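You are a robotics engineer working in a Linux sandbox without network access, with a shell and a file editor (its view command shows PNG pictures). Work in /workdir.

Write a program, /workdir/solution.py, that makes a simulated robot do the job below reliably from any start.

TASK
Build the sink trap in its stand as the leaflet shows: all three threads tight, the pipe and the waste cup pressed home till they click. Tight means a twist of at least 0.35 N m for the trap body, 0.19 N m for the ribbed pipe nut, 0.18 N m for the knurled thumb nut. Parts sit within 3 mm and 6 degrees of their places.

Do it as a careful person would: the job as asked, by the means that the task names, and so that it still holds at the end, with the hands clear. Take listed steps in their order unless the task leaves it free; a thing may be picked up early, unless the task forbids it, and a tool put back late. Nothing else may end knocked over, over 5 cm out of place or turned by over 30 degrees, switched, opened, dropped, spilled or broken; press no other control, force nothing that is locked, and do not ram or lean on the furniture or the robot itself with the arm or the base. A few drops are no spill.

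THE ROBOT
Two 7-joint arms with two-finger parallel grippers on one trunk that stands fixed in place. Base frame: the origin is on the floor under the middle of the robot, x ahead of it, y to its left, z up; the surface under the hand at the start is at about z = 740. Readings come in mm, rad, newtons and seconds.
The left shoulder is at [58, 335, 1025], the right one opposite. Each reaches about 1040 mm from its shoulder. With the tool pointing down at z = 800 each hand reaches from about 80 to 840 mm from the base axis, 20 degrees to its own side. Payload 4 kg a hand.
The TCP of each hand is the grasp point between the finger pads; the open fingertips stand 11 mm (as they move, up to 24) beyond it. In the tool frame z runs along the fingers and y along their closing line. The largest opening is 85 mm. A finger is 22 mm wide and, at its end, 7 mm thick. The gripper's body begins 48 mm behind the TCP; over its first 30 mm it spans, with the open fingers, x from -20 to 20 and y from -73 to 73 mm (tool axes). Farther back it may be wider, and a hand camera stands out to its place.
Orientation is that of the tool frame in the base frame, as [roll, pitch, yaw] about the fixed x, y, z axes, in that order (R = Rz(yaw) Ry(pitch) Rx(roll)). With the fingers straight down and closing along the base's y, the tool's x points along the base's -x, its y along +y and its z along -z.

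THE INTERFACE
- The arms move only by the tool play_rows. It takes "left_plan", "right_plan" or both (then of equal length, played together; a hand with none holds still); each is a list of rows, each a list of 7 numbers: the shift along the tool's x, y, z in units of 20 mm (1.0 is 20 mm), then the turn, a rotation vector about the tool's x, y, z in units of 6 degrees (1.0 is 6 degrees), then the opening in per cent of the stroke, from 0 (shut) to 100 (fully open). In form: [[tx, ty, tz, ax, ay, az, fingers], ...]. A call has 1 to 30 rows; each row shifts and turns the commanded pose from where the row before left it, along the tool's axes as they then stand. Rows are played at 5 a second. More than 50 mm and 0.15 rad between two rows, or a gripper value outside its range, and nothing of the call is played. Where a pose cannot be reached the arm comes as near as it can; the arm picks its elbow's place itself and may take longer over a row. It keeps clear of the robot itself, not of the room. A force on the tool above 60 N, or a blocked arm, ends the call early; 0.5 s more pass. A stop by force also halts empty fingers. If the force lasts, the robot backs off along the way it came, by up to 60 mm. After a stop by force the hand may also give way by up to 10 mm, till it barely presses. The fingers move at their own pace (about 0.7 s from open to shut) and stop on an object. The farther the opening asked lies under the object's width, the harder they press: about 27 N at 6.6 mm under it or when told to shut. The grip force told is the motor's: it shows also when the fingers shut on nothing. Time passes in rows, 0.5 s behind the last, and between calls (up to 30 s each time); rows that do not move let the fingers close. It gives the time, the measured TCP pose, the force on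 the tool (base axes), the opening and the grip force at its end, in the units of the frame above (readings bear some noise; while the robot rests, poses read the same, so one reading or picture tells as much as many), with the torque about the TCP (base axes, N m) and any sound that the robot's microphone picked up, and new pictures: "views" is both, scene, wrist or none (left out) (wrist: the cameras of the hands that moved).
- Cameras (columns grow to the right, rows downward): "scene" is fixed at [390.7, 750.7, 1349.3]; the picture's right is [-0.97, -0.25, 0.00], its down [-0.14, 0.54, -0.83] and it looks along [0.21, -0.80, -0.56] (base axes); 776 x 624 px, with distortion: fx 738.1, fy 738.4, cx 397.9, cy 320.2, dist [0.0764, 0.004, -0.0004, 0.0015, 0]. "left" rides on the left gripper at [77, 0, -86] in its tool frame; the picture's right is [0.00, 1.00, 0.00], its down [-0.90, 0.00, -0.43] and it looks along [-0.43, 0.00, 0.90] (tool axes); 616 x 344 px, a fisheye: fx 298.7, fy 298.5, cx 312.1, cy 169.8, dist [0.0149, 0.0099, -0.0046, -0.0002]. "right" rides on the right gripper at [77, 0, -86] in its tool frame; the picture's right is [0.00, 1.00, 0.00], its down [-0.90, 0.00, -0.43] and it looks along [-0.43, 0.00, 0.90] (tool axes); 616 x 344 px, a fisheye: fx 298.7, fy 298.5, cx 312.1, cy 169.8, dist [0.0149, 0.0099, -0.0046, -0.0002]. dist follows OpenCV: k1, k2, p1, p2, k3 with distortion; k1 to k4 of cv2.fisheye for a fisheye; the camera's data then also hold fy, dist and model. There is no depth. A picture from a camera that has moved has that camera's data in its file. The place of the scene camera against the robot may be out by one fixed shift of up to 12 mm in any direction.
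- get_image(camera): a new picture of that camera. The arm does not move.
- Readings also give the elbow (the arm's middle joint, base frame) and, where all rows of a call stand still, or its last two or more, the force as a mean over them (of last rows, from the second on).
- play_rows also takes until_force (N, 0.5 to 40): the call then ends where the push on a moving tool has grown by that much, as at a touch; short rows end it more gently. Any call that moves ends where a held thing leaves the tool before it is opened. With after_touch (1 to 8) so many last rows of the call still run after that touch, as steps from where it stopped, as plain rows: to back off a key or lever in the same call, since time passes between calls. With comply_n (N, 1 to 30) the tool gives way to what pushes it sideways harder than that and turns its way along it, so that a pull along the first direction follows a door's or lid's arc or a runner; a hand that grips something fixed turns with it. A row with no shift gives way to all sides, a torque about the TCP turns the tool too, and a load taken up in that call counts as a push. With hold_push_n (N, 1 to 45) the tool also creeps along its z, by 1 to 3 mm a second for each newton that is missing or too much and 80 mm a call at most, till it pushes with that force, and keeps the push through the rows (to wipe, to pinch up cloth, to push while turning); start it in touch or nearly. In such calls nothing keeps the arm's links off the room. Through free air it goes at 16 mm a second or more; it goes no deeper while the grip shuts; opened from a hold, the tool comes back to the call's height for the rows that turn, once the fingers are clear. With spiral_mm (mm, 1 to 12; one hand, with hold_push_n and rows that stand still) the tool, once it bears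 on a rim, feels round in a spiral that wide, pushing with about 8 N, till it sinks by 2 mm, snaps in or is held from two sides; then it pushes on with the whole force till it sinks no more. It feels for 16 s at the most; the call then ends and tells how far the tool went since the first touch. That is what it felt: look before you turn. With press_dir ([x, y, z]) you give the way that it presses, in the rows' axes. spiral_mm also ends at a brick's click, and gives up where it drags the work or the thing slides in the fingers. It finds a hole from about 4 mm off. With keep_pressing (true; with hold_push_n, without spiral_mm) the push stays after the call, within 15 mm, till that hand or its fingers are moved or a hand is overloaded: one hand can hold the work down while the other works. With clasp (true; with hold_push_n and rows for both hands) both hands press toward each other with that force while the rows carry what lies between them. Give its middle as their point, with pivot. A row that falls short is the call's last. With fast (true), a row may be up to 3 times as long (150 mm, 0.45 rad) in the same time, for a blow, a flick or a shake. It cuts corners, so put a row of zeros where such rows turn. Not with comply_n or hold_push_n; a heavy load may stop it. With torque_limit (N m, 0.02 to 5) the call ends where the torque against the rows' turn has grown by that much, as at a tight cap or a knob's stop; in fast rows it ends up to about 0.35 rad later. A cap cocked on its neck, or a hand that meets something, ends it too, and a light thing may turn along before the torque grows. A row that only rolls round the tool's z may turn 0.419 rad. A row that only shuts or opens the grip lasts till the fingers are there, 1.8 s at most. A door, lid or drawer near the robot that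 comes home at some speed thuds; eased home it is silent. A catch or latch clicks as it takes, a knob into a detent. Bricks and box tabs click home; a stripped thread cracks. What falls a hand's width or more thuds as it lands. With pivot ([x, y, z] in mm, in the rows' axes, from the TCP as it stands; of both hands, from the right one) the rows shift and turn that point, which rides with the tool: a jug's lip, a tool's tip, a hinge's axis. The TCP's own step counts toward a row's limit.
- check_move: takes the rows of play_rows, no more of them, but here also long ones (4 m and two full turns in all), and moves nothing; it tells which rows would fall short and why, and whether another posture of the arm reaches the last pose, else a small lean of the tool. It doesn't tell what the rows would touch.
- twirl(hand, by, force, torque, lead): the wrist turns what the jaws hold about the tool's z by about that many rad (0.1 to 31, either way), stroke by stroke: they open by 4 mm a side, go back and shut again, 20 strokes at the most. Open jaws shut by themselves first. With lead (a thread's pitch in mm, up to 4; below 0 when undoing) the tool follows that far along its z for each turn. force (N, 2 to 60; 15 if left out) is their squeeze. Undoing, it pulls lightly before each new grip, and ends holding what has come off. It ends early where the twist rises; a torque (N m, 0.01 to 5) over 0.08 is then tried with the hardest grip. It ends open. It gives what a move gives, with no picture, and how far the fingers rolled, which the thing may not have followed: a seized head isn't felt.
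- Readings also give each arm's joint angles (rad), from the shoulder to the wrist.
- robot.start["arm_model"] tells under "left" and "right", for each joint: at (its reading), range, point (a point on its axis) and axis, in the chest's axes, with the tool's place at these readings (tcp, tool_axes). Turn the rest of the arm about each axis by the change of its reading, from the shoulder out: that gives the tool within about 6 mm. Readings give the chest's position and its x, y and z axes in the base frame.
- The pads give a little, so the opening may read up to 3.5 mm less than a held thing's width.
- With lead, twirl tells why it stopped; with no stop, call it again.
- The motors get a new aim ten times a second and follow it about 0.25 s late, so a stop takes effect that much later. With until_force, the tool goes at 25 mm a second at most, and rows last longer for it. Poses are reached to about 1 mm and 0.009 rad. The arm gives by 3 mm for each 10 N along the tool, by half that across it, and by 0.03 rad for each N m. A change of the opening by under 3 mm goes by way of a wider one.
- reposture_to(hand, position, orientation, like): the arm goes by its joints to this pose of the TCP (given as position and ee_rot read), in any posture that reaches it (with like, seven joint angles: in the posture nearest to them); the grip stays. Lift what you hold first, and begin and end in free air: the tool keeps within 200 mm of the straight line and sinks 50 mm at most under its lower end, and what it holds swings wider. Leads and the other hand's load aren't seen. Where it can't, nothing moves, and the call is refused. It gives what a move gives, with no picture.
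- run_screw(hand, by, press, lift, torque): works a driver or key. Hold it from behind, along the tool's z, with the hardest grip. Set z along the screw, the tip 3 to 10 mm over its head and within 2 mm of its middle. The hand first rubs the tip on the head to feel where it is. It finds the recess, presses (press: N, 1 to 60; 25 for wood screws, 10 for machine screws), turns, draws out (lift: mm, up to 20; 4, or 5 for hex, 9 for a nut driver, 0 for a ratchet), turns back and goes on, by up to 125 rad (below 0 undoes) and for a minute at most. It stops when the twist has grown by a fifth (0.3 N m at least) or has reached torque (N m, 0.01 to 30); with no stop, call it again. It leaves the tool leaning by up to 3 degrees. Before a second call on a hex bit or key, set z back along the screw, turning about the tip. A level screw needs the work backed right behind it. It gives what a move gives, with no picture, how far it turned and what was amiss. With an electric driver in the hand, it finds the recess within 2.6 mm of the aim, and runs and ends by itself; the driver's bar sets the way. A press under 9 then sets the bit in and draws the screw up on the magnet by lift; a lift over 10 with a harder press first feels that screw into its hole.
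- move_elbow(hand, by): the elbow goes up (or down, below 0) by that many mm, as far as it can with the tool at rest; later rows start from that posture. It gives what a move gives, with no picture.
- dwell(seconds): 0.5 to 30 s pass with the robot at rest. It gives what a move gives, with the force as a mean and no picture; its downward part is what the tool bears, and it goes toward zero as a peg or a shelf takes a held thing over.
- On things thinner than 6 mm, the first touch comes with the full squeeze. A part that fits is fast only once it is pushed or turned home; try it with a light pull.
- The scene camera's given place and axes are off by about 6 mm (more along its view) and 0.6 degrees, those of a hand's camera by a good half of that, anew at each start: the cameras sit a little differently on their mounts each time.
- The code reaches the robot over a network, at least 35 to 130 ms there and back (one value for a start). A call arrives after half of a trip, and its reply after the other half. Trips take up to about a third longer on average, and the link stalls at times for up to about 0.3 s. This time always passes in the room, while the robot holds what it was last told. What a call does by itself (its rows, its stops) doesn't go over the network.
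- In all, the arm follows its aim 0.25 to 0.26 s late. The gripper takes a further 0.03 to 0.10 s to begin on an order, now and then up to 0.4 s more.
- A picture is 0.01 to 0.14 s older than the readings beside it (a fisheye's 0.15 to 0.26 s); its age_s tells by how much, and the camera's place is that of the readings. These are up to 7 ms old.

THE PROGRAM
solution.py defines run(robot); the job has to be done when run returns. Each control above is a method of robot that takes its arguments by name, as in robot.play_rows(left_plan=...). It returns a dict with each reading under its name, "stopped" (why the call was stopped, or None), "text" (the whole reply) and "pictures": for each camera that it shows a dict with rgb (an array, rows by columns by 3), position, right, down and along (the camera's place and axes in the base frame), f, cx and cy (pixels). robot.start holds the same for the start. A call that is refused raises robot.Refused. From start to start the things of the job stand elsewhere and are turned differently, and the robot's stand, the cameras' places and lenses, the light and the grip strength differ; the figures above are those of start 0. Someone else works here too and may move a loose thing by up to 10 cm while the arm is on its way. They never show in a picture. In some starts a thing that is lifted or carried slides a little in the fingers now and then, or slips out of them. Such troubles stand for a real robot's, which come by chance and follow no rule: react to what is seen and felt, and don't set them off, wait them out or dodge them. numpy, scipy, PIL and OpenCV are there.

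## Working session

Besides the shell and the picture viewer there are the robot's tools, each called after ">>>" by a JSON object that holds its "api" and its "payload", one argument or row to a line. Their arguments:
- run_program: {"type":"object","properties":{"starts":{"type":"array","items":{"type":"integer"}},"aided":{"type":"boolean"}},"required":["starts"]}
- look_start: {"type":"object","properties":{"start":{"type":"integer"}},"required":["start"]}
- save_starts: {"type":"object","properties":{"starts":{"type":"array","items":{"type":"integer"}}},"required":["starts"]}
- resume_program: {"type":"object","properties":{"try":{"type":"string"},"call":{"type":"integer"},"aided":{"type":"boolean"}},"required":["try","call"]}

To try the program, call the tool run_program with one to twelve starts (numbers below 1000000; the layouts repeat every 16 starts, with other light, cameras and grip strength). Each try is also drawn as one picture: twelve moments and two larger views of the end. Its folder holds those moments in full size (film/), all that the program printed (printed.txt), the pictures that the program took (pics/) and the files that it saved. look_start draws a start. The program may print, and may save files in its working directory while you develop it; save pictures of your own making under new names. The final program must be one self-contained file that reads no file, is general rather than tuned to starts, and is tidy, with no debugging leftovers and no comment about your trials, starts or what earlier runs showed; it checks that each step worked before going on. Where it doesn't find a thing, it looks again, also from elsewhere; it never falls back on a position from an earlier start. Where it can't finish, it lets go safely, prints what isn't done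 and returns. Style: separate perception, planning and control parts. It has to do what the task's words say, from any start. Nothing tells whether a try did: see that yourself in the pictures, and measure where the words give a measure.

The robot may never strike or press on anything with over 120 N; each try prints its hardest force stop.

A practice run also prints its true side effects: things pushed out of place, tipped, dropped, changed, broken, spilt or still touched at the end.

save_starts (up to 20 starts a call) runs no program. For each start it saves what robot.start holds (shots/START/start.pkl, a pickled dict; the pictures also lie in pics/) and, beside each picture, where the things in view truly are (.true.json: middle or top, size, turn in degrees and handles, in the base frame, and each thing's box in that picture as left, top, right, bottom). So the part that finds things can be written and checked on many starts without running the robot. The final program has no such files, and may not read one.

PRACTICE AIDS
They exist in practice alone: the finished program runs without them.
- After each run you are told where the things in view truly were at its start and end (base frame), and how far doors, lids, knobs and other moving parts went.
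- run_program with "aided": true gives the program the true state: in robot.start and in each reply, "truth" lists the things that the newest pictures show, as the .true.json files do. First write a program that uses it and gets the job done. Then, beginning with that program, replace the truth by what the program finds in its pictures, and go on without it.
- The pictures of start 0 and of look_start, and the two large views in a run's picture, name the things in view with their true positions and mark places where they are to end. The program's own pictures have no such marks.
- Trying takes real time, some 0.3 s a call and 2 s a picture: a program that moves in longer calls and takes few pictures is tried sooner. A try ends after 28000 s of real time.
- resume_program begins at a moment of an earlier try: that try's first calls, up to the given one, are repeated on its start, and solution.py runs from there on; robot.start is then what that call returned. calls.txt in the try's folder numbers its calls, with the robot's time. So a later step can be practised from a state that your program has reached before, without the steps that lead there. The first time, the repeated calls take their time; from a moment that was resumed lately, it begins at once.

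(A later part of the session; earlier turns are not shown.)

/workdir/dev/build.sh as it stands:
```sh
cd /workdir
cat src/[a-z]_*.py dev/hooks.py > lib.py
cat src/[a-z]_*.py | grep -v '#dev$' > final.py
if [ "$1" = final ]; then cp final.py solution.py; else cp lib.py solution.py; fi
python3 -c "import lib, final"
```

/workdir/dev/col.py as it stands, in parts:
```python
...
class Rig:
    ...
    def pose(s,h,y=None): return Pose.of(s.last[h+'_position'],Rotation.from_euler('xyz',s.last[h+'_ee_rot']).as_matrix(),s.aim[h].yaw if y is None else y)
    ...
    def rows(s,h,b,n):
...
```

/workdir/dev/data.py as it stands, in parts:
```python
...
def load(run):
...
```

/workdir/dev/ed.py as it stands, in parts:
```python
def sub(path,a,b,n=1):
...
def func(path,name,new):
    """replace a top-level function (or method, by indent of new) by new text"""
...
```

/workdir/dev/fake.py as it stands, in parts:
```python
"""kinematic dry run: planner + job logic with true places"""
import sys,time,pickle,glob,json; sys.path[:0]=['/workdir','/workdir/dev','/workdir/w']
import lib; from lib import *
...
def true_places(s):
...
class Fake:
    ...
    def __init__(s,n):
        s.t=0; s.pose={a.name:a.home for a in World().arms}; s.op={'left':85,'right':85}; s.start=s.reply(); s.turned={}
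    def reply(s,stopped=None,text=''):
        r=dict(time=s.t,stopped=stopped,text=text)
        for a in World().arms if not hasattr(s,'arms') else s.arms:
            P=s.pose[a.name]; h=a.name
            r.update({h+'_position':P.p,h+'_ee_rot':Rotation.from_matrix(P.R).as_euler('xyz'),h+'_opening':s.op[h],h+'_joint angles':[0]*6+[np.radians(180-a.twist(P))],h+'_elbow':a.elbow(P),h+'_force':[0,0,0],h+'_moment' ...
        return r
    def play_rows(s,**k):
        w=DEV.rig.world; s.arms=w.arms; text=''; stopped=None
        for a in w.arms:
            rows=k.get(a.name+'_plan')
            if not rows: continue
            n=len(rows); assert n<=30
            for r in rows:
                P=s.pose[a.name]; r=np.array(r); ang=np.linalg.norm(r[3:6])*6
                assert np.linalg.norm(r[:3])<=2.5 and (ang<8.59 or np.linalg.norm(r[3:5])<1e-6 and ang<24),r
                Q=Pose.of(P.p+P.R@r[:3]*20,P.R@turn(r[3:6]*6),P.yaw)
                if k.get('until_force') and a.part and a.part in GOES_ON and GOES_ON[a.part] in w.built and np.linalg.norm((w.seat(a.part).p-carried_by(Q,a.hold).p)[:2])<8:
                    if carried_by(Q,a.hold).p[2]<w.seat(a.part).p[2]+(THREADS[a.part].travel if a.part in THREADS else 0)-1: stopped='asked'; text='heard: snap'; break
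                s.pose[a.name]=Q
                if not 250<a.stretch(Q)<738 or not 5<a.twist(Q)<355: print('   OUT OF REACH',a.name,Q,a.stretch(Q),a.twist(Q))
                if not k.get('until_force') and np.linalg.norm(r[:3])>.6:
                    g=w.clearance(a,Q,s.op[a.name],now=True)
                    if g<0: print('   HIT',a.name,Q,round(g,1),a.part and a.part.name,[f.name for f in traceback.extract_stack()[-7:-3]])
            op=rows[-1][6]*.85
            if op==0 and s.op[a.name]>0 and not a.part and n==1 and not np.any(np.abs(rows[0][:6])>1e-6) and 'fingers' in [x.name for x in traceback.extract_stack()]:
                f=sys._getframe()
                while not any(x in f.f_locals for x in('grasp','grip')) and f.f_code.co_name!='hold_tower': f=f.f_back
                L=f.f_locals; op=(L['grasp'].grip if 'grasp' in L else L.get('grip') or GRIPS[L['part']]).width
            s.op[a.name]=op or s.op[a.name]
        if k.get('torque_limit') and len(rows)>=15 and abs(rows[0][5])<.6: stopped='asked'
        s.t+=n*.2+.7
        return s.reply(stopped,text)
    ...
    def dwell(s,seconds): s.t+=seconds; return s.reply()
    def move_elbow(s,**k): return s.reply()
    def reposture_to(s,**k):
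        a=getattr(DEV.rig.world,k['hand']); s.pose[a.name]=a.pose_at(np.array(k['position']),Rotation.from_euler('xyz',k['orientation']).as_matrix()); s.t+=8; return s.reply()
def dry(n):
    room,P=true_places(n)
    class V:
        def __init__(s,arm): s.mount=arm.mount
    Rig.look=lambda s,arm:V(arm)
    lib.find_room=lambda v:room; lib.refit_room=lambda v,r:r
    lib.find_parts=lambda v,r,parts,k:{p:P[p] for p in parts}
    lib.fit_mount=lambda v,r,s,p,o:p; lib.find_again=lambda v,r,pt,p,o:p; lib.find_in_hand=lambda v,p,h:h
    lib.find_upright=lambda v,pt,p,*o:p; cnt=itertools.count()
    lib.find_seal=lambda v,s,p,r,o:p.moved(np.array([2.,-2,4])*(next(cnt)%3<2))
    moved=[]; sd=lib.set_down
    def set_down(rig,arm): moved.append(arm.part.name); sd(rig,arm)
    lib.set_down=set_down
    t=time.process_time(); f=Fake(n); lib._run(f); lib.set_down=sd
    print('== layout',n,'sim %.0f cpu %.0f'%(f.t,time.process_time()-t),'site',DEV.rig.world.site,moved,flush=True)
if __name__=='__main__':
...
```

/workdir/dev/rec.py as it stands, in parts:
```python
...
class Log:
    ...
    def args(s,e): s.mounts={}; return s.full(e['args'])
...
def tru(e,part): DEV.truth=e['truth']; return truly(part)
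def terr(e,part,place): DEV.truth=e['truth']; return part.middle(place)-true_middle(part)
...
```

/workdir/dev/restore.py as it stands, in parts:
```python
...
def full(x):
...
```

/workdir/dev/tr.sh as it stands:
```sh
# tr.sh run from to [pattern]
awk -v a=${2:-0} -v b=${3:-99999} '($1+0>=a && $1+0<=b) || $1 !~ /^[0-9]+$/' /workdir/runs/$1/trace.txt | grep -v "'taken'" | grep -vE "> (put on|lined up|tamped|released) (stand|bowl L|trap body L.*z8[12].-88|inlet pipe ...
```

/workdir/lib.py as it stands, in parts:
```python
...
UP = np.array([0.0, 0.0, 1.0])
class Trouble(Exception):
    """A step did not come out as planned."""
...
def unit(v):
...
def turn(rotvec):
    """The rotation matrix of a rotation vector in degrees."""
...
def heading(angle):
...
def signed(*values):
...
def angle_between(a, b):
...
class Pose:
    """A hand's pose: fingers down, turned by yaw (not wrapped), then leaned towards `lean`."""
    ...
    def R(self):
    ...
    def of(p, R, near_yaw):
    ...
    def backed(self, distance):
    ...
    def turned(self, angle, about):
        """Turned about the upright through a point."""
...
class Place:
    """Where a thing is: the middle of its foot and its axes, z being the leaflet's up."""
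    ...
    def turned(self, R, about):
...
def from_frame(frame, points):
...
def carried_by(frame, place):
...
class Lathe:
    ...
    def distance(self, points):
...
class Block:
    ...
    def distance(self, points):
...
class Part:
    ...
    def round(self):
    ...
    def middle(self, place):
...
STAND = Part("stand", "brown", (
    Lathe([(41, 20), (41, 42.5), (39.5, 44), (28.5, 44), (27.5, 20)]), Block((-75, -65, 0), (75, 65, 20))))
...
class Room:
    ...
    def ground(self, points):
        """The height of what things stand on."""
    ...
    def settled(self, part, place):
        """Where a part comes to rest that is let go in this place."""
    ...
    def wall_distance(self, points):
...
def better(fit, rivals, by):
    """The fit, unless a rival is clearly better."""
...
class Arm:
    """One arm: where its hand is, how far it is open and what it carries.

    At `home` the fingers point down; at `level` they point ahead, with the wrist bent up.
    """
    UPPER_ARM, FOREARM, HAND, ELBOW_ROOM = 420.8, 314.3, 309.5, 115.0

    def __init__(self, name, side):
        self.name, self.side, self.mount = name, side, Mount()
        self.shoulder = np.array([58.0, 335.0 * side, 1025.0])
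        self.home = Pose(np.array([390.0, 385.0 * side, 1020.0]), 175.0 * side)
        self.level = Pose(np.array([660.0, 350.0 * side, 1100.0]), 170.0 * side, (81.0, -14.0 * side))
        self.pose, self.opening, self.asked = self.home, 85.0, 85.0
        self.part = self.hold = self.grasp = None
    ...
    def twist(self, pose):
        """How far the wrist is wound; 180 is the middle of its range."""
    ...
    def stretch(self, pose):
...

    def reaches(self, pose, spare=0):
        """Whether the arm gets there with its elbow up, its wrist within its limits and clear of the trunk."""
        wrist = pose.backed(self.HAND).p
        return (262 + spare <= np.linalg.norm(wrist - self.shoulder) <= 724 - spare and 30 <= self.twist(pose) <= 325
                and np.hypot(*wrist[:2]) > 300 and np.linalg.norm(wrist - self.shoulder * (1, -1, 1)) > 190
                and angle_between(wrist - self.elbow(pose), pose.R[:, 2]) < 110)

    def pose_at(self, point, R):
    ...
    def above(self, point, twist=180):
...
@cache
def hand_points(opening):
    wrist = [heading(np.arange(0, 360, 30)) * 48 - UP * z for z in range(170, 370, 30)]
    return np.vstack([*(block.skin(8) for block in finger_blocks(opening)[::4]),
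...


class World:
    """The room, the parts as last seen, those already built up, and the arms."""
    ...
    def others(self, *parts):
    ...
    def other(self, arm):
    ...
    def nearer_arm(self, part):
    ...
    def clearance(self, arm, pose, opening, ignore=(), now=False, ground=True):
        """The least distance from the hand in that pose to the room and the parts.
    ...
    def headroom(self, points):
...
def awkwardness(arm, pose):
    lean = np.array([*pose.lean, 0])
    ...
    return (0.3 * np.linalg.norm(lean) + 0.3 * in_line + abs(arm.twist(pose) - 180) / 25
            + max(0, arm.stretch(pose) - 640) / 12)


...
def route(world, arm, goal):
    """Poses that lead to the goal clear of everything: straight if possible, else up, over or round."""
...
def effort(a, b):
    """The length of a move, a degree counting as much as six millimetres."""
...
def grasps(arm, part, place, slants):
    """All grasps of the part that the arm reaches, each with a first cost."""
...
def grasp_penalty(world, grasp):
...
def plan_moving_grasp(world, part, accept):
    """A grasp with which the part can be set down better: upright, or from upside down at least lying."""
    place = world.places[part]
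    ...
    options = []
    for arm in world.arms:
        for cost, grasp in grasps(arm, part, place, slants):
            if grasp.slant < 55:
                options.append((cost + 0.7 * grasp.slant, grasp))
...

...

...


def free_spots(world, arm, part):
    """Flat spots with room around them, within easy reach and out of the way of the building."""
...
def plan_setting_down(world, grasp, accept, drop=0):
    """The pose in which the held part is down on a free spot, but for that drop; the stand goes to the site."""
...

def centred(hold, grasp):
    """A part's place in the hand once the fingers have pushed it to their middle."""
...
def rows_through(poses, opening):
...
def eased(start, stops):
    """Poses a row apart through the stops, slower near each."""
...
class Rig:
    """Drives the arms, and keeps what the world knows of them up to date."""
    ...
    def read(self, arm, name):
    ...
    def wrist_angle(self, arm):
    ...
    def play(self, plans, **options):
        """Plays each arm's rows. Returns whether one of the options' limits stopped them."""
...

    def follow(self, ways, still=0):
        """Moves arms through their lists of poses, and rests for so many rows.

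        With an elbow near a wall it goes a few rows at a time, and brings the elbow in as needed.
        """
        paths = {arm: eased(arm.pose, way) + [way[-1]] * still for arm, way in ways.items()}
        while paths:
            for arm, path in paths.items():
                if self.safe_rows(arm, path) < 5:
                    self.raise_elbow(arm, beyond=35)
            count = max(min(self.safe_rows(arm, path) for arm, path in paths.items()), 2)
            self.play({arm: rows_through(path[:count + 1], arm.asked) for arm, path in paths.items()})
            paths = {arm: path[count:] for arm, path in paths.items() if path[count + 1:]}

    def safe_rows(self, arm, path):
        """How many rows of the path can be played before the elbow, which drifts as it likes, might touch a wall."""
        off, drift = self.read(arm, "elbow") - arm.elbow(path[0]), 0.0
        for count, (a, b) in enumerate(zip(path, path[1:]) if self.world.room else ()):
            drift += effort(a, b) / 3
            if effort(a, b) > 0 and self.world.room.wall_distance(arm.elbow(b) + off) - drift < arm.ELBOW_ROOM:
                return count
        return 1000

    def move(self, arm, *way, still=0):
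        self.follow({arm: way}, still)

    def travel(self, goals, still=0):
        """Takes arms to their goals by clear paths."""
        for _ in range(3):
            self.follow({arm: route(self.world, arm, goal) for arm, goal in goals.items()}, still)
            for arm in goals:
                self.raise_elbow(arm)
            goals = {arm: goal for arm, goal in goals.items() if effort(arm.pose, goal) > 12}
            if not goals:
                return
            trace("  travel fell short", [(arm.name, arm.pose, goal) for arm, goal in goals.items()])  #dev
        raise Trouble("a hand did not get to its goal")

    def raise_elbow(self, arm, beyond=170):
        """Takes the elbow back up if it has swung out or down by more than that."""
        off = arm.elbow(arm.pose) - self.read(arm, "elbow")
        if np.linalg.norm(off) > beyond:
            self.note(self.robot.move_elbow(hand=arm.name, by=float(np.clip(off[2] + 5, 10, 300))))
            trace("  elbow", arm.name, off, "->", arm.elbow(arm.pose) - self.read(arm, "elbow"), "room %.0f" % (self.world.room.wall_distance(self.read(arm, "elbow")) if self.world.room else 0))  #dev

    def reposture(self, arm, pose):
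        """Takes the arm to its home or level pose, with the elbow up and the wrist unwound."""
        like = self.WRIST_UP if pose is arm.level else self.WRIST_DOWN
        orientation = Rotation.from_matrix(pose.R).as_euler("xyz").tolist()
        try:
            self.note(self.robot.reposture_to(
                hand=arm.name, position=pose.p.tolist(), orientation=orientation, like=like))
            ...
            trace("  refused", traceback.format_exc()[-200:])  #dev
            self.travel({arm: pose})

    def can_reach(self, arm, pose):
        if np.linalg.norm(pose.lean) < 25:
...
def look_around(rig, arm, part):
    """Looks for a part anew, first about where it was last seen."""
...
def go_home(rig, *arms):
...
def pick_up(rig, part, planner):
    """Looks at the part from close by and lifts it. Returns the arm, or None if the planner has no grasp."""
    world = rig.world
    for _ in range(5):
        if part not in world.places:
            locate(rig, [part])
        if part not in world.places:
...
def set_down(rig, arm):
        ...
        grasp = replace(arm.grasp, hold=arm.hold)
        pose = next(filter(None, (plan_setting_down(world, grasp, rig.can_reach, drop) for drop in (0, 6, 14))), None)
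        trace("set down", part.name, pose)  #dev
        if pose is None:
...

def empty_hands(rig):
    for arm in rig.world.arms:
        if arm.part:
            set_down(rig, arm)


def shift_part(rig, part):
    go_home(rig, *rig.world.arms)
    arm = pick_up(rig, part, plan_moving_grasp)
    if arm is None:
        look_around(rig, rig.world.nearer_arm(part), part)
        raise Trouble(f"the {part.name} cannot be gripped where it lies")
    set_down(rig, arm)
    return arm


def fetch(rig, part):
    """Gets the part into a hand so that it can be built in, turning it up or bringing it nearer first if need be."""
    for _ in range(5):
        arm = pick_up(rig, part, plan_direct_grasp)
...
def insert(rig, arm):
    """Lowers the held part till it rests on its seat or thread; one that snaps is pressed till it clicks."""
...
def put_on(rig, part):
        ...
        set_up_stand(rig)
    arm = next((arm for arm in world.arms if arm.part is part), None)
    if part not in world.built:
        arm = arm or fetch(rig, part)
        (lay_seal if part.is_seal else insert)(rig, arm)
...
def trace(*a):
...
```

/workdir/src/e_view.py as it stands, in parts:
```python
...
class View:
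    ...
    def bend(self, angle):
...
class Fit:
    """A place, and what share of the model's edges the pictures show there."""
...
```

```bash
cd /workdir; cat > w/e3.py <<'E'
import sys; sys.path.insert(0,'/workdir/dev')
from ed import *
sub('g','''@cache
def hand_points(opening):''','''class Chain:
    """An arm's joints, as the robot describes them."""

    def __init__(self, model, chest):
        self.angles, self.range = np.array(model["at"], float), np.array(model["range"], float).T
        self.points, self.axes = from_frame(chest, model["point"]), unit(model["axis"]) @ chest.R.T
        self.tool = carried_by(chest, Place(np.array(model["tcp"], float), np.array(model["tool_axes"], float).T))

    def at(self, angles):
        """The tool's place at these angles, a point on each joint's axis, and those axes."""
        link, points, axes = Place(np.zeros(3)), [], []
        for point, axis, change in zip(self.points, self.axes, np.degrees(angles - self.angles)):
            points.append(from_frame(link, point))
            axes.append(link.R @ axis)
            link = link.turned(turn(axes[-1] * change), points[-1])
        return carried_by(link, self.tool), np.array(points), np.array(axes)

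    def towards(self, angles, goal):
        """The angles after a short move to the goal: the joints move as little as they can, and stop at their ends."""
        tool, points, axes = self.at(angles)
        rates = np.vstack([np.cross(axes, tool.p - points).T / 1000, axes.T])
        error = np.append((goal.p - tool.p) / 1000, cv2.Rodrigues(goal.R @ tool.R.T)[0])
        for _ in range(2):
            wanted = angles + rates.T @ np.linalg.solve(rates @ rates.T + np.eye(6) * 1e-4, error)
            allowed = np.clip(wanted, *self.range)
            rates = rates * (wanted == allowed)
        return allowed

    def elbows(self, angles, path):
        """Where the elbow will be at each later pose of a path."""
        for a, b in zip(path, path[1:]):
            angles = self.towards(self.towards(angles, a.towards(b, 0.5)), b)
            yield self.at(angles)[1][3]


@cache
def hand_points(opening):''')
sub('g','''UPPER_ARM, FOREARM, HAND, ELBOW_ROOM = 420.8, 314.3, 309.5, 115.0''','''UPPER_ARM, FOREARM, HAND, ELBOW_ROOM, ELBOW_SWING = 420.8, 314.3, 309.5, 115.0, 140.0''')
sub('h','''        for arm in world.arms:
            arm.pose = arm.above(self.read(arm, "position"), 180 - self.wrist_angle(arm))
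''','''        chest = Place(np.array(self.reply["chest position"], float), np.array(self.reply["chest axes"], float).T)
        self.chains = {arm: Chain(self.reply["arm_model"][arm.name], chest) for arm in world.arms}
        for arm in world.arms:
            arm.pose = arm.above(self.read(arm, "position"), 180 - self.wrist_angle(arm))
''')
func('h','follow','''
    def follow(self, ways, still=0):
        """Moves arms through their lists of poses, and rests for so many rows.

        Before an elbow would swing far out or come near a wall, the move is broken off to bring that elbow in.
        """
        paths = {arm: eased(arm.pose, way) + [way[-1]] * still for arm, way in ways.items()}
        while paths:
            count = min(self.safe_rows(arm, path) for arm, path in paths.items())
            self.play({arm: rows_through(path[:count + 1], arm.asked) for arm, path in paths.items()})
            paths = {arm: path[count:] for arm, path in paths.items() if path[count + 1:]}
''')
func('h','safe_rows','''
    def safe_rows(self, arm, path):
        """How many rows of the path may be played now, once the elbow has been brought in if that is called for."""
        count = self.rows_within(arm, path, arm.ELBOW_ROOM, arm.ELBOW_SWING)
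        if count < 4:
            self.raise_elbow(arm, beyond=35)
            count = self.rows_within(arm, path, arm.ELBOW_ROOM, arm.ELBOW_SWING)
        if count < 4:
            count = min(self.rows_within(arm, path, arm.ELBOW_ROOM - 25, np.inf), 4)
        if count == 0:
            raise Trouble(f"the {arm.name} elbow has no room")
        return count

    def rows_within(self, arm, path, gap, swing):
        """For how many rows the elbow keeps that gap to the walls and within that swing, or at least does no worse."""
        room, now = self.world.room, self.read(arm, "elbow")
        gap = min(gap, room.wall_distance(now) - 6) if room else None
        swing = max(swing, np.linalg.norm(now - arm.elbow(path[0])) + 30)
        for count, elbow in enumerate(self.chains[arm].elbows(self.read(arm, "joint angles"), path)):
            if room and room.wall_distance(elbow) < gap or np.linalg.norm(elbow - arm.elbow(path[count + 1])) > swing:
                return count
        return 1000
''')
func('h','travel','''
    def travel(self, goals, still=0):
        """Takes arms to their goals by clear paths."""
        for tries in range(3):
            for arm in goals:
                lean, wrist_flipped = np.linalg.norm(arm.pose.lean), abs(self.read(arm, "joint angles")[4]) > 1.9
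                if lean < 35 and wrist_flipped or lean < 70 and tries == 2:
                    self.unwind(arm)
            self.follow({arm: route(self.world, arm, goal) for arm, goal in goals.items()}, still)
            for arm in goals:
                self.raise_elbow(arm, beyond=arm.ELBOW_SWING)
            goals = {arm: goal for arm, goal in goals.items() if effort(arm.pose, goal) > 12}
            if not goals:
                return
            trace("  travel fell short", [(arm.name, arm.pose, goal) for arm, goal in goals.items()])  #dev
        raise Trouble("a hand did not get to its goal")

    def unwind(self, arm):
        """Takes an arm whose joints are wound up out to its side, and there into its usual posture."""
        trace("  unwind", arm.name, self.read(arm, "joint angles"), arm.pose)  #dev
        with suppress(Trouble):
            self.move(arm, *route(self.world, arm, replace(arm.pose, p=arm.home.p)))
        if arm.pose.p[2] > arm.home.p[2] - 60:
            self.reposture(arm, arm.home)
''')
sub('h','def raise_elbow(self, arm, beyond=170):','def raise_elbow(self, arm, beyond):')
sub('h','''            self.travel({arm: pose})

    def can_reach''','''            self.move(arm, *route(self.world, arm, pose))

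    def can_reach''')
# fake robot with joints
f='/workdir/dev/fake.py'
sub(f,'''s.start=s.reply(); s.turned={}''','''s.turned={}
        model=pickle.load(open('/workdir/runs/054_start3/ik.pkl','rb'))[0]; chest=Place(np.array([0,0,1025.])); s.ch={h:Chain(model[h],chest) for h in model if h in s.pose}; s.q={}; s.least=1e9; s.raises=0; s.calls=0
        for h in s.pose: s.solve(h,Rig.WRIST_DOWN)
        s.start=dict(s.reply(),arm_model=model,**{'chest position':chest.p,'chest axes':np.eye(3)})
    def solve(s,h,like):
        q=np.array(like,float); P=s.pose[h]; T=s.ch[h].at(q)[0]; A=Pose.of(T.p,T.R,P.yaw)
        for k in np.linspace(0,1,40): q=s.ch[h].towards(q,A.towards(P,k))
        s.q[h]=q; s.lift(h,300,True)
    def lift(s,h,by,fully=False):
        c,P=s.ch[h],s.pose[h]; z0=c.at(s.q[h])[1][3][2]
        for _ in range(200):
            T,pts,ax=c.at(s.q[h]); J=np.vstack([np.cross(ax,T.p-pts).T/1000,ax.T]); n=np.linalg.svd(J)[2][-1]*.04
            best=max((c.towards(np.clip(s.q[h]+k*n,*c.range),P) for k in(1,-1)),key=lambda q:c.at(q)[1][3][2]); z=c.at(best)[1][3][2]
            if z<pts[3][2]+(0.02 if fully else .8) or z>z0+by or np.linalg.norm(c.at(best)[0].p-P.p)>2: break
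            s.q[h]=best''')
sub(f,'''[0]*6+[np.radians(180-a.twist(P))],h+'_elbow':a.elbow(P)''','''s.q[h],h+'_elbow':s.ch[h].at(s.q[h])[1][3]''')
sub(f,'''                s.pose[a.name]=Q
''','''                s.pose[a.name]=Q; c=s.ch[a.name]
                for sh in (.33,.67,1,1): s.q[a.name]=c.towards(s.q[a.name],P.towards(Q,sh))
                T,pts,_=c.at(s.q[a.name])
                if np.linalg.norm(T.p-Q.p)>3 or np.abs(T.R-Q.R).max()>.03: print('   SHORT',a.name,Q,s.q[a.name]); s.pose[a.name]=Pose.of(T.p,T.R,Q.yaw)
                if w.room: s.least=min(s.least,w.room.wall_distance(pts[3]))
''')
sub(f,'def move_elbow(s,**k): return s.reply()','def move_elbow(s,hand,by): s.lift(hand,by); s.raises+=1; s.t+=1.2; return s.reply()')
sub(f,'''s.t+=8; return''','''s.t+=8; s.solve(k['hand'],k['like']); return''')
sub(f,'''    moved=[];''','''    lib.find_thumb_nut=lambda v,st,fl:(Fit(st,.8),Fit(st,.1))
    moved=[];''')
sub(f,'''moved,flush=True)''','''moved,'elbow least %.0f raises %d'%(f.least,f.raises),flush=True)''')
E
python3 w/e3.py; sh dev/build.sh; (OMP_NUM_THREADS=1 timeout 560 python3 dev/fake.py 0 1 7 13 2 4 > w/f0.txt 2>&1 & OMP_NUM_THREADS=1 timeout 560 python3 dev/fake.py 8 10 14 3 5 6 > w/f1.txt 2>&1; wait); cut -c1-200 w/f0.txt | head -40;  cut -c1-200 w/f1.txt | head -40
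```

```text
The trap is built.
== layout 0 sim 815 cpu 52 site L([560.   0. 747.] t0.0 y95) ['stand', 'inlet pipe'] elbow least 192 raises 3
The trap is built.
== layout 1 sim 758 cpu 44 site L([560.   0. 747.] t0.0 y105) ['stand'] elbow least 126 raises 1
The trap is built.
== layout 7 sim 805 cpu 52 site L([ 425. -120.  740.] t0.0 y105) ['stand', 'thumb nut', 'thumb nut'] elbow least 192 raises 2
The trap is built.
== layout 13 sim 793 cpu 29 site L([527.  66. 747.] t0.0 y105) ['thumb nut', 'thumb nut'] elbow least 110 raises 3
The trap is built.
== layout 2 sim 764 cpu 36 site L([560.   0. 747.] t0.0 y105) ['stand'] elbow least 161 raises 1
The trap is built.
== layout 4 sim 762 cpu 32 site L([560.   0. 747.] t0.0 y105) ['stand'] elbow least 172 raises 1
The trap is built.
== layout 8 sim 790 cpu 45 site L([590.   0. 747.] t0.0 y95) ['stand', 'inlet pipe'] elbow least 161 raises 0
The trap is built.
== layout 10 sim 749 cpu 37 site L([575.   0. 747.] t0.0 y105) ['stand'] elbow least 125 raises 1
The trap is built.
== layout 14 sim 827 cpu 47 site L([530.   0. 747.] t0.0 y105) ['stand', 'thumb nut', 'thumb nut'] elbow least 154 raises 2
The trap is built.
== layout 3 sim 794 cpu 38 site L([395.   0. 740.] t0.0 y95) ['stand'] elbow least 221 raises 2
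The trap is built.
== layout 5 sim 771 cpu 34 site L([425.  45. 740.] t0.0 y105) ['stand'] elbow least 192 raises 1
The trap is built.
== layout 6 sim 761 cpu 36 site L([425. -15. 740.] t0.0 y105) ['stand'] elbow least 192 raises 1
```

```bash
cd /workdir; cat > w/e4.py <<'E'
import sys; sys.path.insert(0,'/workdir/dev')
from ed import *
func('h','rows_within','''
    def rows_within(self, arm, path, gap, swing):
        """For how many rows the elbow keeps that gap to the walls and within that swing, or at least does no worse."""
        room, elbows = self.world.room, self.chains[arm].elbows(self.read(arm, "joint angles"), path)
        gaps = room.wall_distance(elbows) if room else np.full(len(path), gap)
        swings = np.linalg.norm(elbows - [arm.elbow(pose) for pose in path], axis=1)
        bad = (gaps < min(gap, gaps[0] - 2)) | (swings > max(swing, swings[0] + 30))
        return int(bad.argmax()) - 1 if bad.any() else 1000
''')
func('g','elbows','''
    def elbows(self, angles, path):
        """Where the elbow will be at each pose of a path that starts at these angles."""
        postures = [angles]
        for a, b in zip(path, path[1:]):
            postures.append(self.towards(self.towards(postures[-1], a.towards(b, 0.5)), b))
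        return np.array([self.at(posture)[1][3] for posture in postures])
''')
E
python3 w/e4.py; sh dev/build.sh; cat > w/t7.py <<'E'
import sys; sys.path.insert(0,'/workdir/dev')
from fake import *
import collections,io,contextlib
n=int(sys.argv[1]); room,P=true_places(n); f=Fake(n); rig=Rig(f,World()); w=rig.world; w.room=room; w.places={}
rnd=np.random.default_rng(n); cnt=collections.Counter(); uw=Rig.unwind
def unwind(s,arm): cnt['unwind']+=1; uw(s,arm)
Rig.unwind=unwind
for k in range(150):
    arm=w.right
    while True:
        p=np.array([rnd.uniform(330,800),rnd.uniform(-480,150),rnd.uniform(790,980)])
        g=Pose(p,arm.above(p,rnd.uniform(40,310)).yaw,tuple(heading(rnd.uniform(0,360))[:2]*rnd.choice([0,15,35,50,55])))
        if arm.reaches(g,10) and w.clearance(arm,g,85,now=True)>15: break
    for goal in (g,arm.home) if k%2 else (g,):
        out=io.StringIO(); f.least=1e9
        with contextlib.redirect_stdout(out):
            try: rig.travel({arm:goal}); res='ok'
            except Trouble as t: res=str(t)
        cnt[res]+=1; cnt['short']+='SHORT' in out.getvalue()
        if res!='ok' or f.least<95: print(k,goal,res,'least %.0f'%f.least,f.q['right'],arm.pose,out.getvalue().count('SHORT'))
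print(cnt,f.raises)
E
(OMP_NUM_THREADS=1 timeout 560 python3 w/t7.py 1 > w/f0.txt 2>&1 & OMP_NUM_THREADS=1 timeout 560 python3 w/t7.py 8 > w/f1.txt 2>&1; wait); cut -c1-200 w/f0.txt | tail -30;  cut -c1-200 w/f1.txt | tail -30
```

```text
9 P([ 390. -385. 1020.] y-175 l[0. 0.]) the right elbow has no room least 189 [-0.1  0.5 -0.5  2.3  1.  -0.2 -1.8] P([417.8 -83.3 866.5] y-205 l[18. 30.]) 0
10 P([ 506.3 -280.5  921.4] y-81 l[-28.  21.]) the right elbow has no room least 94 [-0.4  0.6 -0.9  2.3  1.1  0.1 -1.7] P([424.2 -97.7 870.5] y-196 l[15. 30.]) 0
11 P([ 453.4 -214.7  810.1] y-194 l[-0.  0.]) the right elbow has no room least 1000000000 [-0.4  0.6 -0.9  2.3  1.1  0.1 -1.7] P([424.2 -97.7 870.5] y-196 l[15. 30.]) 0
11 P([ 390. -385. 1020.] y-175 l[0. 0.]) the right elbow has no room least 1000000000 [-0.4  0.6 -0.9  2.3  1.1  0.1 -1.7] P([424.2 -97.7 870.5] y-196 l[15. 30.]) 0
12 P([670.9 -68.1 871.9] y-251 l[-0. -0.]) ok least 93 [ 0.2  1.1 -0.6  0.8  0.5  1.4 -1.9] P([670.9 -68.1 871.9] y-251 l[-0. -0.]) 0
73 P([ 390. -385. 1020.] y-175 l[0. 0.]) ok least 92 [-1.2  0.3 -1.3  1.8 -2.8 -1.2  3.1] P([ 390. -385. 1020.] y-175 l[ 0. -0.]) 0
74 P([ 765.3 -451.8  946. ] y-113 l[ 16. -47.]) ok least 92 [0.2 1.  0.1 1.  0.8 1.2 0.7] P([ 765.3 -451.8  946. ] y-113 l[ 16. -47.]) 0
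114 P([556.8  -6.5 828.4] y-31 l[36. 42.]) the right elbow has no room least 93 [-0.4  0.6 -0.9  2.2 -1.2 -0.1  2.8] P([ 505.4 -123.3  887.5] y-76 l[25. 29.]) 0
115 P([643.4  58.1 803.9] y-146 l[54.  9.]) the right elbow has no room least 1000000000 [-0.4  0.6 -0.9  2.2 -1.2 -0.1  2.8] P([ 505.4 -123.3  887.5] y-76 l[25. 29.]) 0
123 P([605.1 -15.2 853.8] y-10 l[12. 49.]) the right elbow has no room least 103 [-0.3  1.  -0.8  1.7 -0.3  0.3  3.1] P([589.6 -31.5 852.3] y-12 l[11. 43.]) 0
131 P([ 498.3 -253.3  882.3] y-289 l[22. 28.]) the right elbow has no room least 105 [-0.5  0.5 -0.8  2.2  0.6  0.1 -2.5] P([ 491.  -217.1  880.7] y-284 l[24. 18.]) 0
131 P([ 390. -385. 1020.] y-175 l[0. 0.]) the right elbow has no room least 98 [-0.6  0.5 -0.8  2.2  0.6  0.1 -2.5] P([ 488.5 -221.2  884.1] y-282 l[24. 18.]) 0
147 P([ 470.  -248.4  927.5] y-210 l[27. 42.]) the right elbow has no room least 96 [-0.5  0.5 -0.7  2.3  0.3 -0.3  0.1] P([ 522.2 -169.6  905.6] y-157 l[36. 28.]) 0
147 P([ 390. -385. 1020.] y-175 l[0. 0.]) the right elbow has no room least 90 [-0.7  0.4 -0.9  2.3  0.3  0.  -0. ] P([ 502.1 -202.3  923. ] y-160 l[30. 23.]) 0
Counter({'ok': 214, 'the right elbow has no room': 11, 'unwind': 2, 'short': 0}) 67
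11 P([ 390. -385. 1020.] y-175 l[0. 0.]) ok least -50 [-1.1  0.2 -1.1  1.8  0.2  1.2  0. ] P([ 390. -385. 1020.] y-175 l[ 0. -0.]) 0
79 P([ 390. -385. 1020.] y-175 l[0. 0.]) ok least 94 [-0.9  0.2 -0.9  1.8  0.1  1.2  0.1] P([ 390. -385. 1020.] y-175 l[ 0. -0.]) 0
112 P([ 512.4 -468.5  832.3] y-224 l[34. -7.]) the right elbow has no room least 118 [-0.7  0.5 -0.5  2.3 -0.8 -0.2  0.5] P([ 500.3 -460.2  850.9] y-219 l[31. -7.]) 0
117 P([ 693.3 -369.8  860. ] y-233 l[45. 23.]) the right elbow has no room least 97 [-0.6  0.7 -0.6  1.9 -1.   0.1  0.9] P([ 660.8 -312.2  868.7] y-198 l[35. 21.]) 0
149 P([ 518.9 -175.6  930.8] y-114 l[39. 32.]) the right elbow has no room least 120 [-0.7  0.5 -0.9  2.2 -0.9  0.1  2.2] P([ 523.6 -222.9  921.5] y-104 l[31. 25.]) 0
Counter({'ok': 222, 'the right elbow has no room': 3, 'unwind': 1, 'short': 0}) 48
```

```bash
cd /workdir; cat > w/e5.py <<'E'
import sys; sys.path.insert(0,'/workdir/dev')
from ed import *
sub('g','''                and angle_between(wrist - self.elbow(pose), pose.R[:, 2]) < 110)
''','''                and self.bend(pose) < 110)
''')
sub('g','''    def reaches(self, pose, spare=0):''','''    def bend(self, pose):
        """How far the wrist is bent. Where it is nearly straight, small moves throw the elbow about."""
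        return angle_between(pose.backed(self.HAND).p - self.elbow(pose), pose.R[:, 2])

    def reaches(self, pose, spare=0):''')
sub('g','''            + max(0, arm.stretch(pose) - 640) / 12)''','''            + max(0, arm.stretch(pose) - 640) / 12 + 1.5 * max(0, 28 - arm.bend(pose)))''')
E
python3 w/e5.py; sh dev/build.sh; cat > w/t8.py <<'E'
import sys; sys.path.insert(0,'/workdir/dev')
from rec import *
import glob
# failed planner calls in the drop test
for g in sorted(glob.glob('/workdir/runs/053*')):
    run=g.split('/')[-1]; L=Log(run); last=None
    for e in L.of('plan_moving_grasp'):
        w,part,_=L.args(e)
        if e['out'] is None:
            r=plan_moving_grasp(w,part,lambda *a:True)
            if r is None and part is not last: print(run,e['call'],part.name,w.places[part],part.middle(w.places[part]),tru(e,part),'axis',w.places[part].axis.round(2), 'err',terr(e,part,w.places[part]),flush=True); last=part
E
grep -c . runs/053_start83/trace.txt; grep -h "grasp.*None" runs/053*/trace.txt | wc -l; for s in 80 83 84 87 88; do echo "-- $s"; grep -E "PRINT" runs/053_start$s/trace.txt | grep -v "PRINT ok" | cut -c1-130 | head -12; done
```

```text
307
116
-- 80
 424 #251 PRINT regain thumb nut: there is no place for the thumb nut.
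 432 #256 PRINT regain thumb nut: there is no place for the thumb nut.
 439 #261 PRINT regain thumb nut: there is no place for the thumb nut.
 443 #264 PRINT LOST thumb nut
-- 83
 184 #86 PRINT regain inlet pipe: the inlet pipe cannot be gripped where it lies.
 204 #96 PRINT regain inlet pipe: the inlet pipe cannot be gripped where it lies.
 224 #106 PRINT regain inlet pipe: the inlet pipe cannot be gripped where it lies.
 234 #112 PRINT LOST inlet pipe
 644 #369 PRINT regain bowl: the bowl does not stay where it is seen.
 758 #440 PRINT regain bowl: the bowl does not stay where it is seen.
 897 #526 PRINT regain bowl: the bowl does not stay where it is seen.
 910 #532 PRINT LOST bowl
-- 84
 271 #148 PRINT regain trap body: the trap body cannot be gripped where it lies.
 292 #158 PRINT regain trap body: the trap body cannot be gripped where it lies.
 313 #168 PRINT regain trap body: the trap body cannot be gripped where it lies.
 324 #174 PRINT LOST trap body
-- 87
 114 #52 PRINT stand: the stand left the fingers.
 260 #141 PRINT regain waste flange: the waste flange cannot be gripped where it lies.
 284 #152 PRINT regain waste flange: the waste flange cannot be gripped where it lies.
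 312 #163 PRINT regain waste flange: the waste flange cannot be gripped where it lies.
 322 #169 PRINT LOST waste flange
 612 #366 PRINT regain bowl seal: the bowl seal is nowhere to be seen.
 648 #371 PRINT LOST bowl seal
1047 #805 PRINT regain thumb nut: the thumb nut is nowhere to be seen.
1082 #810 PRINT LOST thumb nut
-- 88
 273 #156 PRINT regain inlet pipe: the inlet pipe cannot be gripped where it lies.
 293 #166 PRINT regain inlet pipe: the inlet pipe cannot be gripped where it lies.
 314 #176 PRINT regain inlet pipe: the inlet pipe cannot be gripped where it lies.
 324 #182 PRINT LOST inlet pipe
 396 #222 PRINT regain waste cup: the waste cup cannot be gripped where it lies.
 418 #233 PRINT regain waste cup: the waste cup cannot be gripped where it lies.
 441 #244 PRINT regain waste cup: the waste cup cannot be gripped where it lies.
 453 #251 PRINT LOST waste cup
 475 #264 PRINT drop pipe nut: a move was stopped: stopped in row 6 (right hand): the arm was blocked (upper arm on something outs
1099 #720 PRINT regain bowl seal: the bowl seal is nowhere to be seen.
1135 #725 PRINT LOST bowl seal
```

```bash
cd /workdir; sel(){ W=210 sh dev/tr.sh 053_start$1 0 9999 | awk -F'#' -v a=$2 -v b=$3 '{split($2,x," "); if (x[1]+0>=a && x[1]+0<=b) print}'; }; sel 80 232 256; echo; sel 83 335 369 | grep -v elbow | head -24; cat > w/t8.py <<'E'
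import sys; sys.path.insert(0,'/workdir/dev')
from rec import *
for s,c in ((83,86),(84,148),(87,141),(88,156),(88,222)):
    L=Log('053_start%d'%s); e=[e for e in L.of('plan_moving_grasp') if e['call']<=c][-1]
    w,part,_=L.args(e); pl=w.places[part]
    print(s,part.name,pl,'mid',part.middle(pl),'axis',pl.axis.round(2),tru(e,part),'err',terr(e,part,pl),'stand',w.places[STAND],'room',w.room.middle)
    print('    near',[(o.name,round(o.distance(q,from_frame(pl,part.skin)).min())) for o,q in w.others(part) if o.distance(q,from_frame(pl,part.skin)).min()<60])
    slants = signed(0, 3, 6, 10, 15, 20, 26, 32, 38, 45, 52, 70, 80, 90, 100, 110, 128, 135, 142)
    G=[g for arm in w.arms for c,g in grasps(arm,part,pl,slants)]
    ok=[g for g in G if grasp_penalty(w,g) is not None]
    import collections
    print('    grasps',len(G),'free',collections.Counter(g.slant for g in ok),'plan',(lambda r:r and (r.slant,r.pose))(plan_moving_grasp(w,part,lambda *a:True)))
E
python3 w/t8.py
```

```text
 399 #233 found thumb nut L([688.8 -8.1 758.8] t82.4 y-111) a1970 s0.34 e0.57
 399 #233 > located thumb nut L([688.8 -8.1 758.8] t82.4 y-111) err [0.1 -1.3 -0.2] T(681 -20 z745-777 t90 y142)
 399 #233 grasp thumb nut None
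 399 #235 grasp thumb nut ('right', P([672.3 -36.3 776.2] y-120 l[15. 26.]), 52, 44.5)
 408 #239 again thumb nut L([689.2 -8.1 759.6] t87.5 y-85) a957 s0.62 e0.48
 408 #239 > close thumb nut L([689.2 -8.1 759.6] t87.5 y-85) err [0.3 -1.4 -0.7] T(681 -20 z745-777 t90 y142)
 417 #246 gripped thumb nut 28.4 35.1 [-0.5 -0. 0.3] [0.2 -0.3 0.7]
 418 #247 > lifted thumb nut L([687.1 -8.3 793.4] t87.3 y-89) err [-1.8 -0.7 -0.9] T(681 -21 z779-810 t89 y136)
 418 #248 set down thumb nut P([462.5 -166.9 772.6] y-60 l[26. -45.])
 424 #251 in hand thumb nut [2.2 0.2 2.7] [-0.1 8.3 -0.] edges 0.30 -> 0.43
 424 #251 set down thumb nut None
 424 #251 PRINT regain thumb nut: there is no place for the thumb nut.
 429 #254 == regain thumb nut
 432 #256 > REGAINED thumb nut L([471.3 -180.2 772.7] t8.2 y-58) err [1.4 -3.1 -2.] T(471 -179 z773-807 t5 y126)
 432 #256 set down thumb nut None
 432 #256 PRINT regain thumb nut: there is no place for the thumb nut.

 612 #349 found bowl L([554. 40. 772.8] t84.7 y-20) a21162 s0.74 e0.46
 612 #349 > located bowl L([554. 40. 773.5] t84.7 y-20) err [0.1 0.7 0.4] T(582 52 z733-819 t87 y-51)
 612 #351 grasp bowl ('left', P([601.1 64.1 785.4] y197 l[-24. -29.]), 52, 75)
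 620 #355 again bowl L([551.7 42.6 773.7] t87.1 y-47) a1192 s0.15 e0.39
 629 #359 found bowl L([606.6 71.1 777.] t92.3 y61) a6132 s0.85 e0.49
 629 #359 > located bowl L([606.6 71.1 778.6] t92.3 y61) err [-0.4 0.9 1.4] T(582 52 z733-819 t87 y-51)
 629 #361 grasp bowl ('left', P([562.2 37.6 782.1] y211 l[40. 38.]), 38, 75)
 636 #365 again bowl L([605.7 69.3 781.7] t98.4 y58) a7143 s0.80 e0.36
 644 #369 found bowl L([603. 68. 785.1] t107.3 y45) a5100 s0.76 e0.44
 644 #369 > located bowl L([603. 68. 785.1] t107.3 y45) err [-3.2 -0.9 -0.1] T(582 52 z733-819 t87 y-51)
 644 #369 PRINT regain bowl: the bowl does not stay where it is seen.
83 inlet pipe L([470.6 130.8 755.5] t89.8 y116) mid [475.   92.1 755.6] axis [ 0.1 -1.   0. ] T(475 91 z733-777 t90 y11) err [0.  1.1 0.6] stand L([394.9  -0.8 740. ] t0.0 y90) room [654.6 -88.1]
    near [('bowl', 21), ('stand', 4)]
    grasps 2866 free Counter() plan None
84 trap body L([665.1 242.7 775.7] t90.2 y43) mid [688.1 217.6 775.6] axis [ 0.7 -0.7 -0. ] T(687 216 z735-826 t90 y43) err [ 0.7  1.8 -5.4] stand L([559.1  -1.1 747. ] t0.0 y90) room [604.4 -32.1]
    near [('inlet pipe', -1), ('bowl seal', 39)]
    grasps 564 free Counter() plan None
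87 waste flange L([ 838.3 -366.5  759. ] t171.3 y-180) mid [ 837.2 -366.6  751.6] axis [-0.1 -0.  -1. ] T(838 -365 z738-763 t173 y123) err [-0.8 -1.6  0.6] stand L([ 426.5 -119.8  740. ] t0.0 y90) room [655.2 -41.1]
    near [('thumb nut', 39)]
    grasps 124 free Counter() plan None
88 inlet pipe L([481.9 157.8 764.5] t91.5 y39) mid [513.4 134.8 763.4] axis [ 0.8 -0.6 -0. ] T(514 137 z742-782 t90 y50) err [-0.6 -2.2  1.4] stand L([590.2  -0.7 747. ] t0.0 y90) room [654.9   9. ]
    near [('trap body', 10), ('stand', 25)]
    grasps 1532 free Counter() plan None
88 waste cup L([760.  -98.9 794.9] t168.8 y180) mid [ 760.2 -103.6  771.1] axis [ 0.  -0.2 -1. ] T(760 -102 z739-802 t165 y80) err [ 0.2 -1.6  0.1] stand L([590.2  -0.7 747. ] t0.0 y90) room [654.9   9. ]
    near [('bowl', -1), ('thumb nut', 0), ('pipe seal', 0)]
    grasps 1578 free Counter() plan None
```

```bash
cd /workdir; cat > w/e6.py <<'E'
import sys; sys.path.insert(0,'/workdir/dev')
from ed import *
sub('g','''def centred(hold, grasp):''','''def plan_lowering(world, arm):
    """The pose, fingers down over a free spot, in which the held part or else the hand is just on the ground."""
    points = np.vstack([hand_points(round(arm.opening)), from_frame(arm.hold, arm.part.skin)])
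    for _, spot in free_spots(world, arm, arm.part):
        pose = arm.above(spot, np.clip(arm.twist(arm.pose), 60, 300))
        pose = pose.moved(UP * (1 - world.headroom(from_frame(pose, points))))
        if arm.reaches(pose) and world.clearance(arm, pose, 85, ground=False) > 2:
            return pose
    return None


def hemming_in(world, part):
    """The loose parts that lie close to this one: the nearest first, but the flat seals last."""
    skin = from_frame(world.places[part], part.skin)
    gaps = {other: other.distance(place, skin).min() for other, place in world.others(part, STAND, *world.built)}
    return sorted((other for other in gaps if gaps[other] < 40), key=lambda other: (other.is_seal, gaps[other]))


def centred(hold, grasp):''')
sub('i','''        pose = next(filter(None, (plan_setting_down(world, grasp, rig.can_reach, drop) for drop in (0, 6, 14))), None)
''','''        plans = (plan_setting_down(world, grasp, rig.can_reach, drop) for drop in (0, 6, 14))
        pose = next(filter(None, plans), None) or plan_lowering(world, arm)
''')
func('i','shift_part','''
def shift_part(rig, part):
    """Sets the part down better. Where no hand can get at it, a neighbour is taken away for the next try."""
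    world = rig.world
    go_home(rig, *world.arms)
    if not pick_up(rig, part, plan_moving_grasp):
        look_around(rig, world.nearer_arm(part), part)
        if part in world.places and not plan_moving_grasp(world, part, rig.can_reach):
            any(pick_up(rig, other, plan_moving_grasp) for other in hemming_in(world, part))
            empty_hands(rig)
        raise Trouble(f"the {part.name} cannot be gripped where it lies")
    empty_hands(rig)
''')
sub('i','''    arm = next((arm for arm in world.arms if arm.part is part), None)
    if part not in world.built:
''','''    arm = next((arm for arm in world.arms if arm.part is part), None)
    if part not in world.built:
''')
sub('i','''    for _ in range(5):
        arm = pick_up(rig, part, plan_direct_grasp)
''','''    empty_hands(rig)
    for _ in range(5):
        arm = pick_up(rig, part, plan_direct_grasp)
''')
E
python3 w/e6.py; sh dev/build.sh; cat > w/t8.py <<'E'
import sys; sys.path.insert(0,'/workdir/dev')
from rec import *
for s,c in ((83,86),(84,148),(87,141),(88,156),(88,222)):
    L=Log('053_start%d'%s); e=[e for e in L.of('plan_moving_grasp') if e['call']<=c][-1]
    w,part,_=L.args(e); print(s,part.name,[o.name for o in hemming_in(w,part)])
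    for _ in range(3):
        for o in hemming_in(w,part):
            g=plan_moving_grasp(w,o,lambda *a:True)
            if g:
                pose=plan_setting_down(w,g,lambda *a:True); old=w.places[o]; w.places[o]=w.room.settled(o,carried_by(pose,g.hold)); print('   moved',o.name,old,w.places[o]); break
        r=plan_moving_grasp(w,part,lambda *a:True); print('   ->',r and r.pose)
        if r: break
E
python3 w/t8.py
```

```text
83 inlet pipe ['bowl']
   moved bowl L([511.1  10.  749.2] t0.4 y0) L([ 370. -220.  740.] t0.0 y-30)
   -> None
   -> None
   -> None
84 trap body ['inlet pipe', 'bowl seal']
   moved inlet pipe L([708.4 231.4 748. ] t0.2 y-0) L([370. 180. 740.] t0.0 y-60)
   -> P([691.6 206.6 788.8] y134 l[ 8. 21.])
87 waste flange ['thumb nut']
   moved thumb nut L([ 817.1 -284.6  749.2] t73.8 y-1) L([ 530.  -355.2  756.8] t78.0 y89)
   -> None
   -> None
   -> None
88 inlet pipe ['trap body']
   moved trap body L([481.  106.4 747. ] t9.4 y172) L([410. 280. 740.] t0.0 y-158)
   -> P([529.2 120.  777.5] y-33 l[-27.  30.])
88 waste cup ['bowl', 'thumb nut', 'pipe seal']
   moved bowl L([767.9 -51.3 749.6] t0.0 y-0) L([ 450. -160.  740.] t0.0 y-120)
   -> P([758.8 -98.4 771.4] y106 l[ 11. -48.])
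```

```bash
cd /workdir; sh dev/build.sh final; awk 'length>120' final.py; python3 -m pyflakes final.py 2>/dev/null; sh dev/build.sh; (OMP_NUM_THREADS=1 timeout 560 python3 dev/fake.py 0 7 13 > w/f0.txt 2>&1 & OMP_NUM_THREADS=1 timeout 560 python3 dev/fake.py 8 14 9 > w/f1.txt 2>&1; wait); cut -c1-200 w/f0.txt w/f1.txt | head -40
```

```text
The trap is built.
== layout 0 sim 815 cpu 52 site L([560.   0. 747.] t0.0 y95) ['stand', 'inlet pipe'] elbow least 192 raises 3
The trap is built.
== layout 7 sim 805 cpu 54 site L([ 425. -120.  740.] t0.0 y105) ['stand', 'thumb nut', 'thumb nut'] elbow least 192 raises 2
The trap is built.
== layout 13 sim 794 cpu 39 site L([527.  66. 747.] t0.0 y105) ['thumb nut', 'thumb nut'] elbow least 115 raises 4
The trap is built.
== layout 8 sim 790 cpu 48 site L([590.   0. 747.] t0.0 y95) ['stand', 'inlet pipe'] elbow least 161 raises 0
The trap is built.
== layout 14 sim 828 cpu 48 site L([530.   0. 747.] t0.0 y105) ['stand', 'thumb nut', 'thumb nut'] elbow least 154 raises 3
The trap is built.
== layout 9 sim 770 cpu 49 site L([560. -30. 747.] t0.0 y105) ['stand'] elbow least 192 raises 1
```

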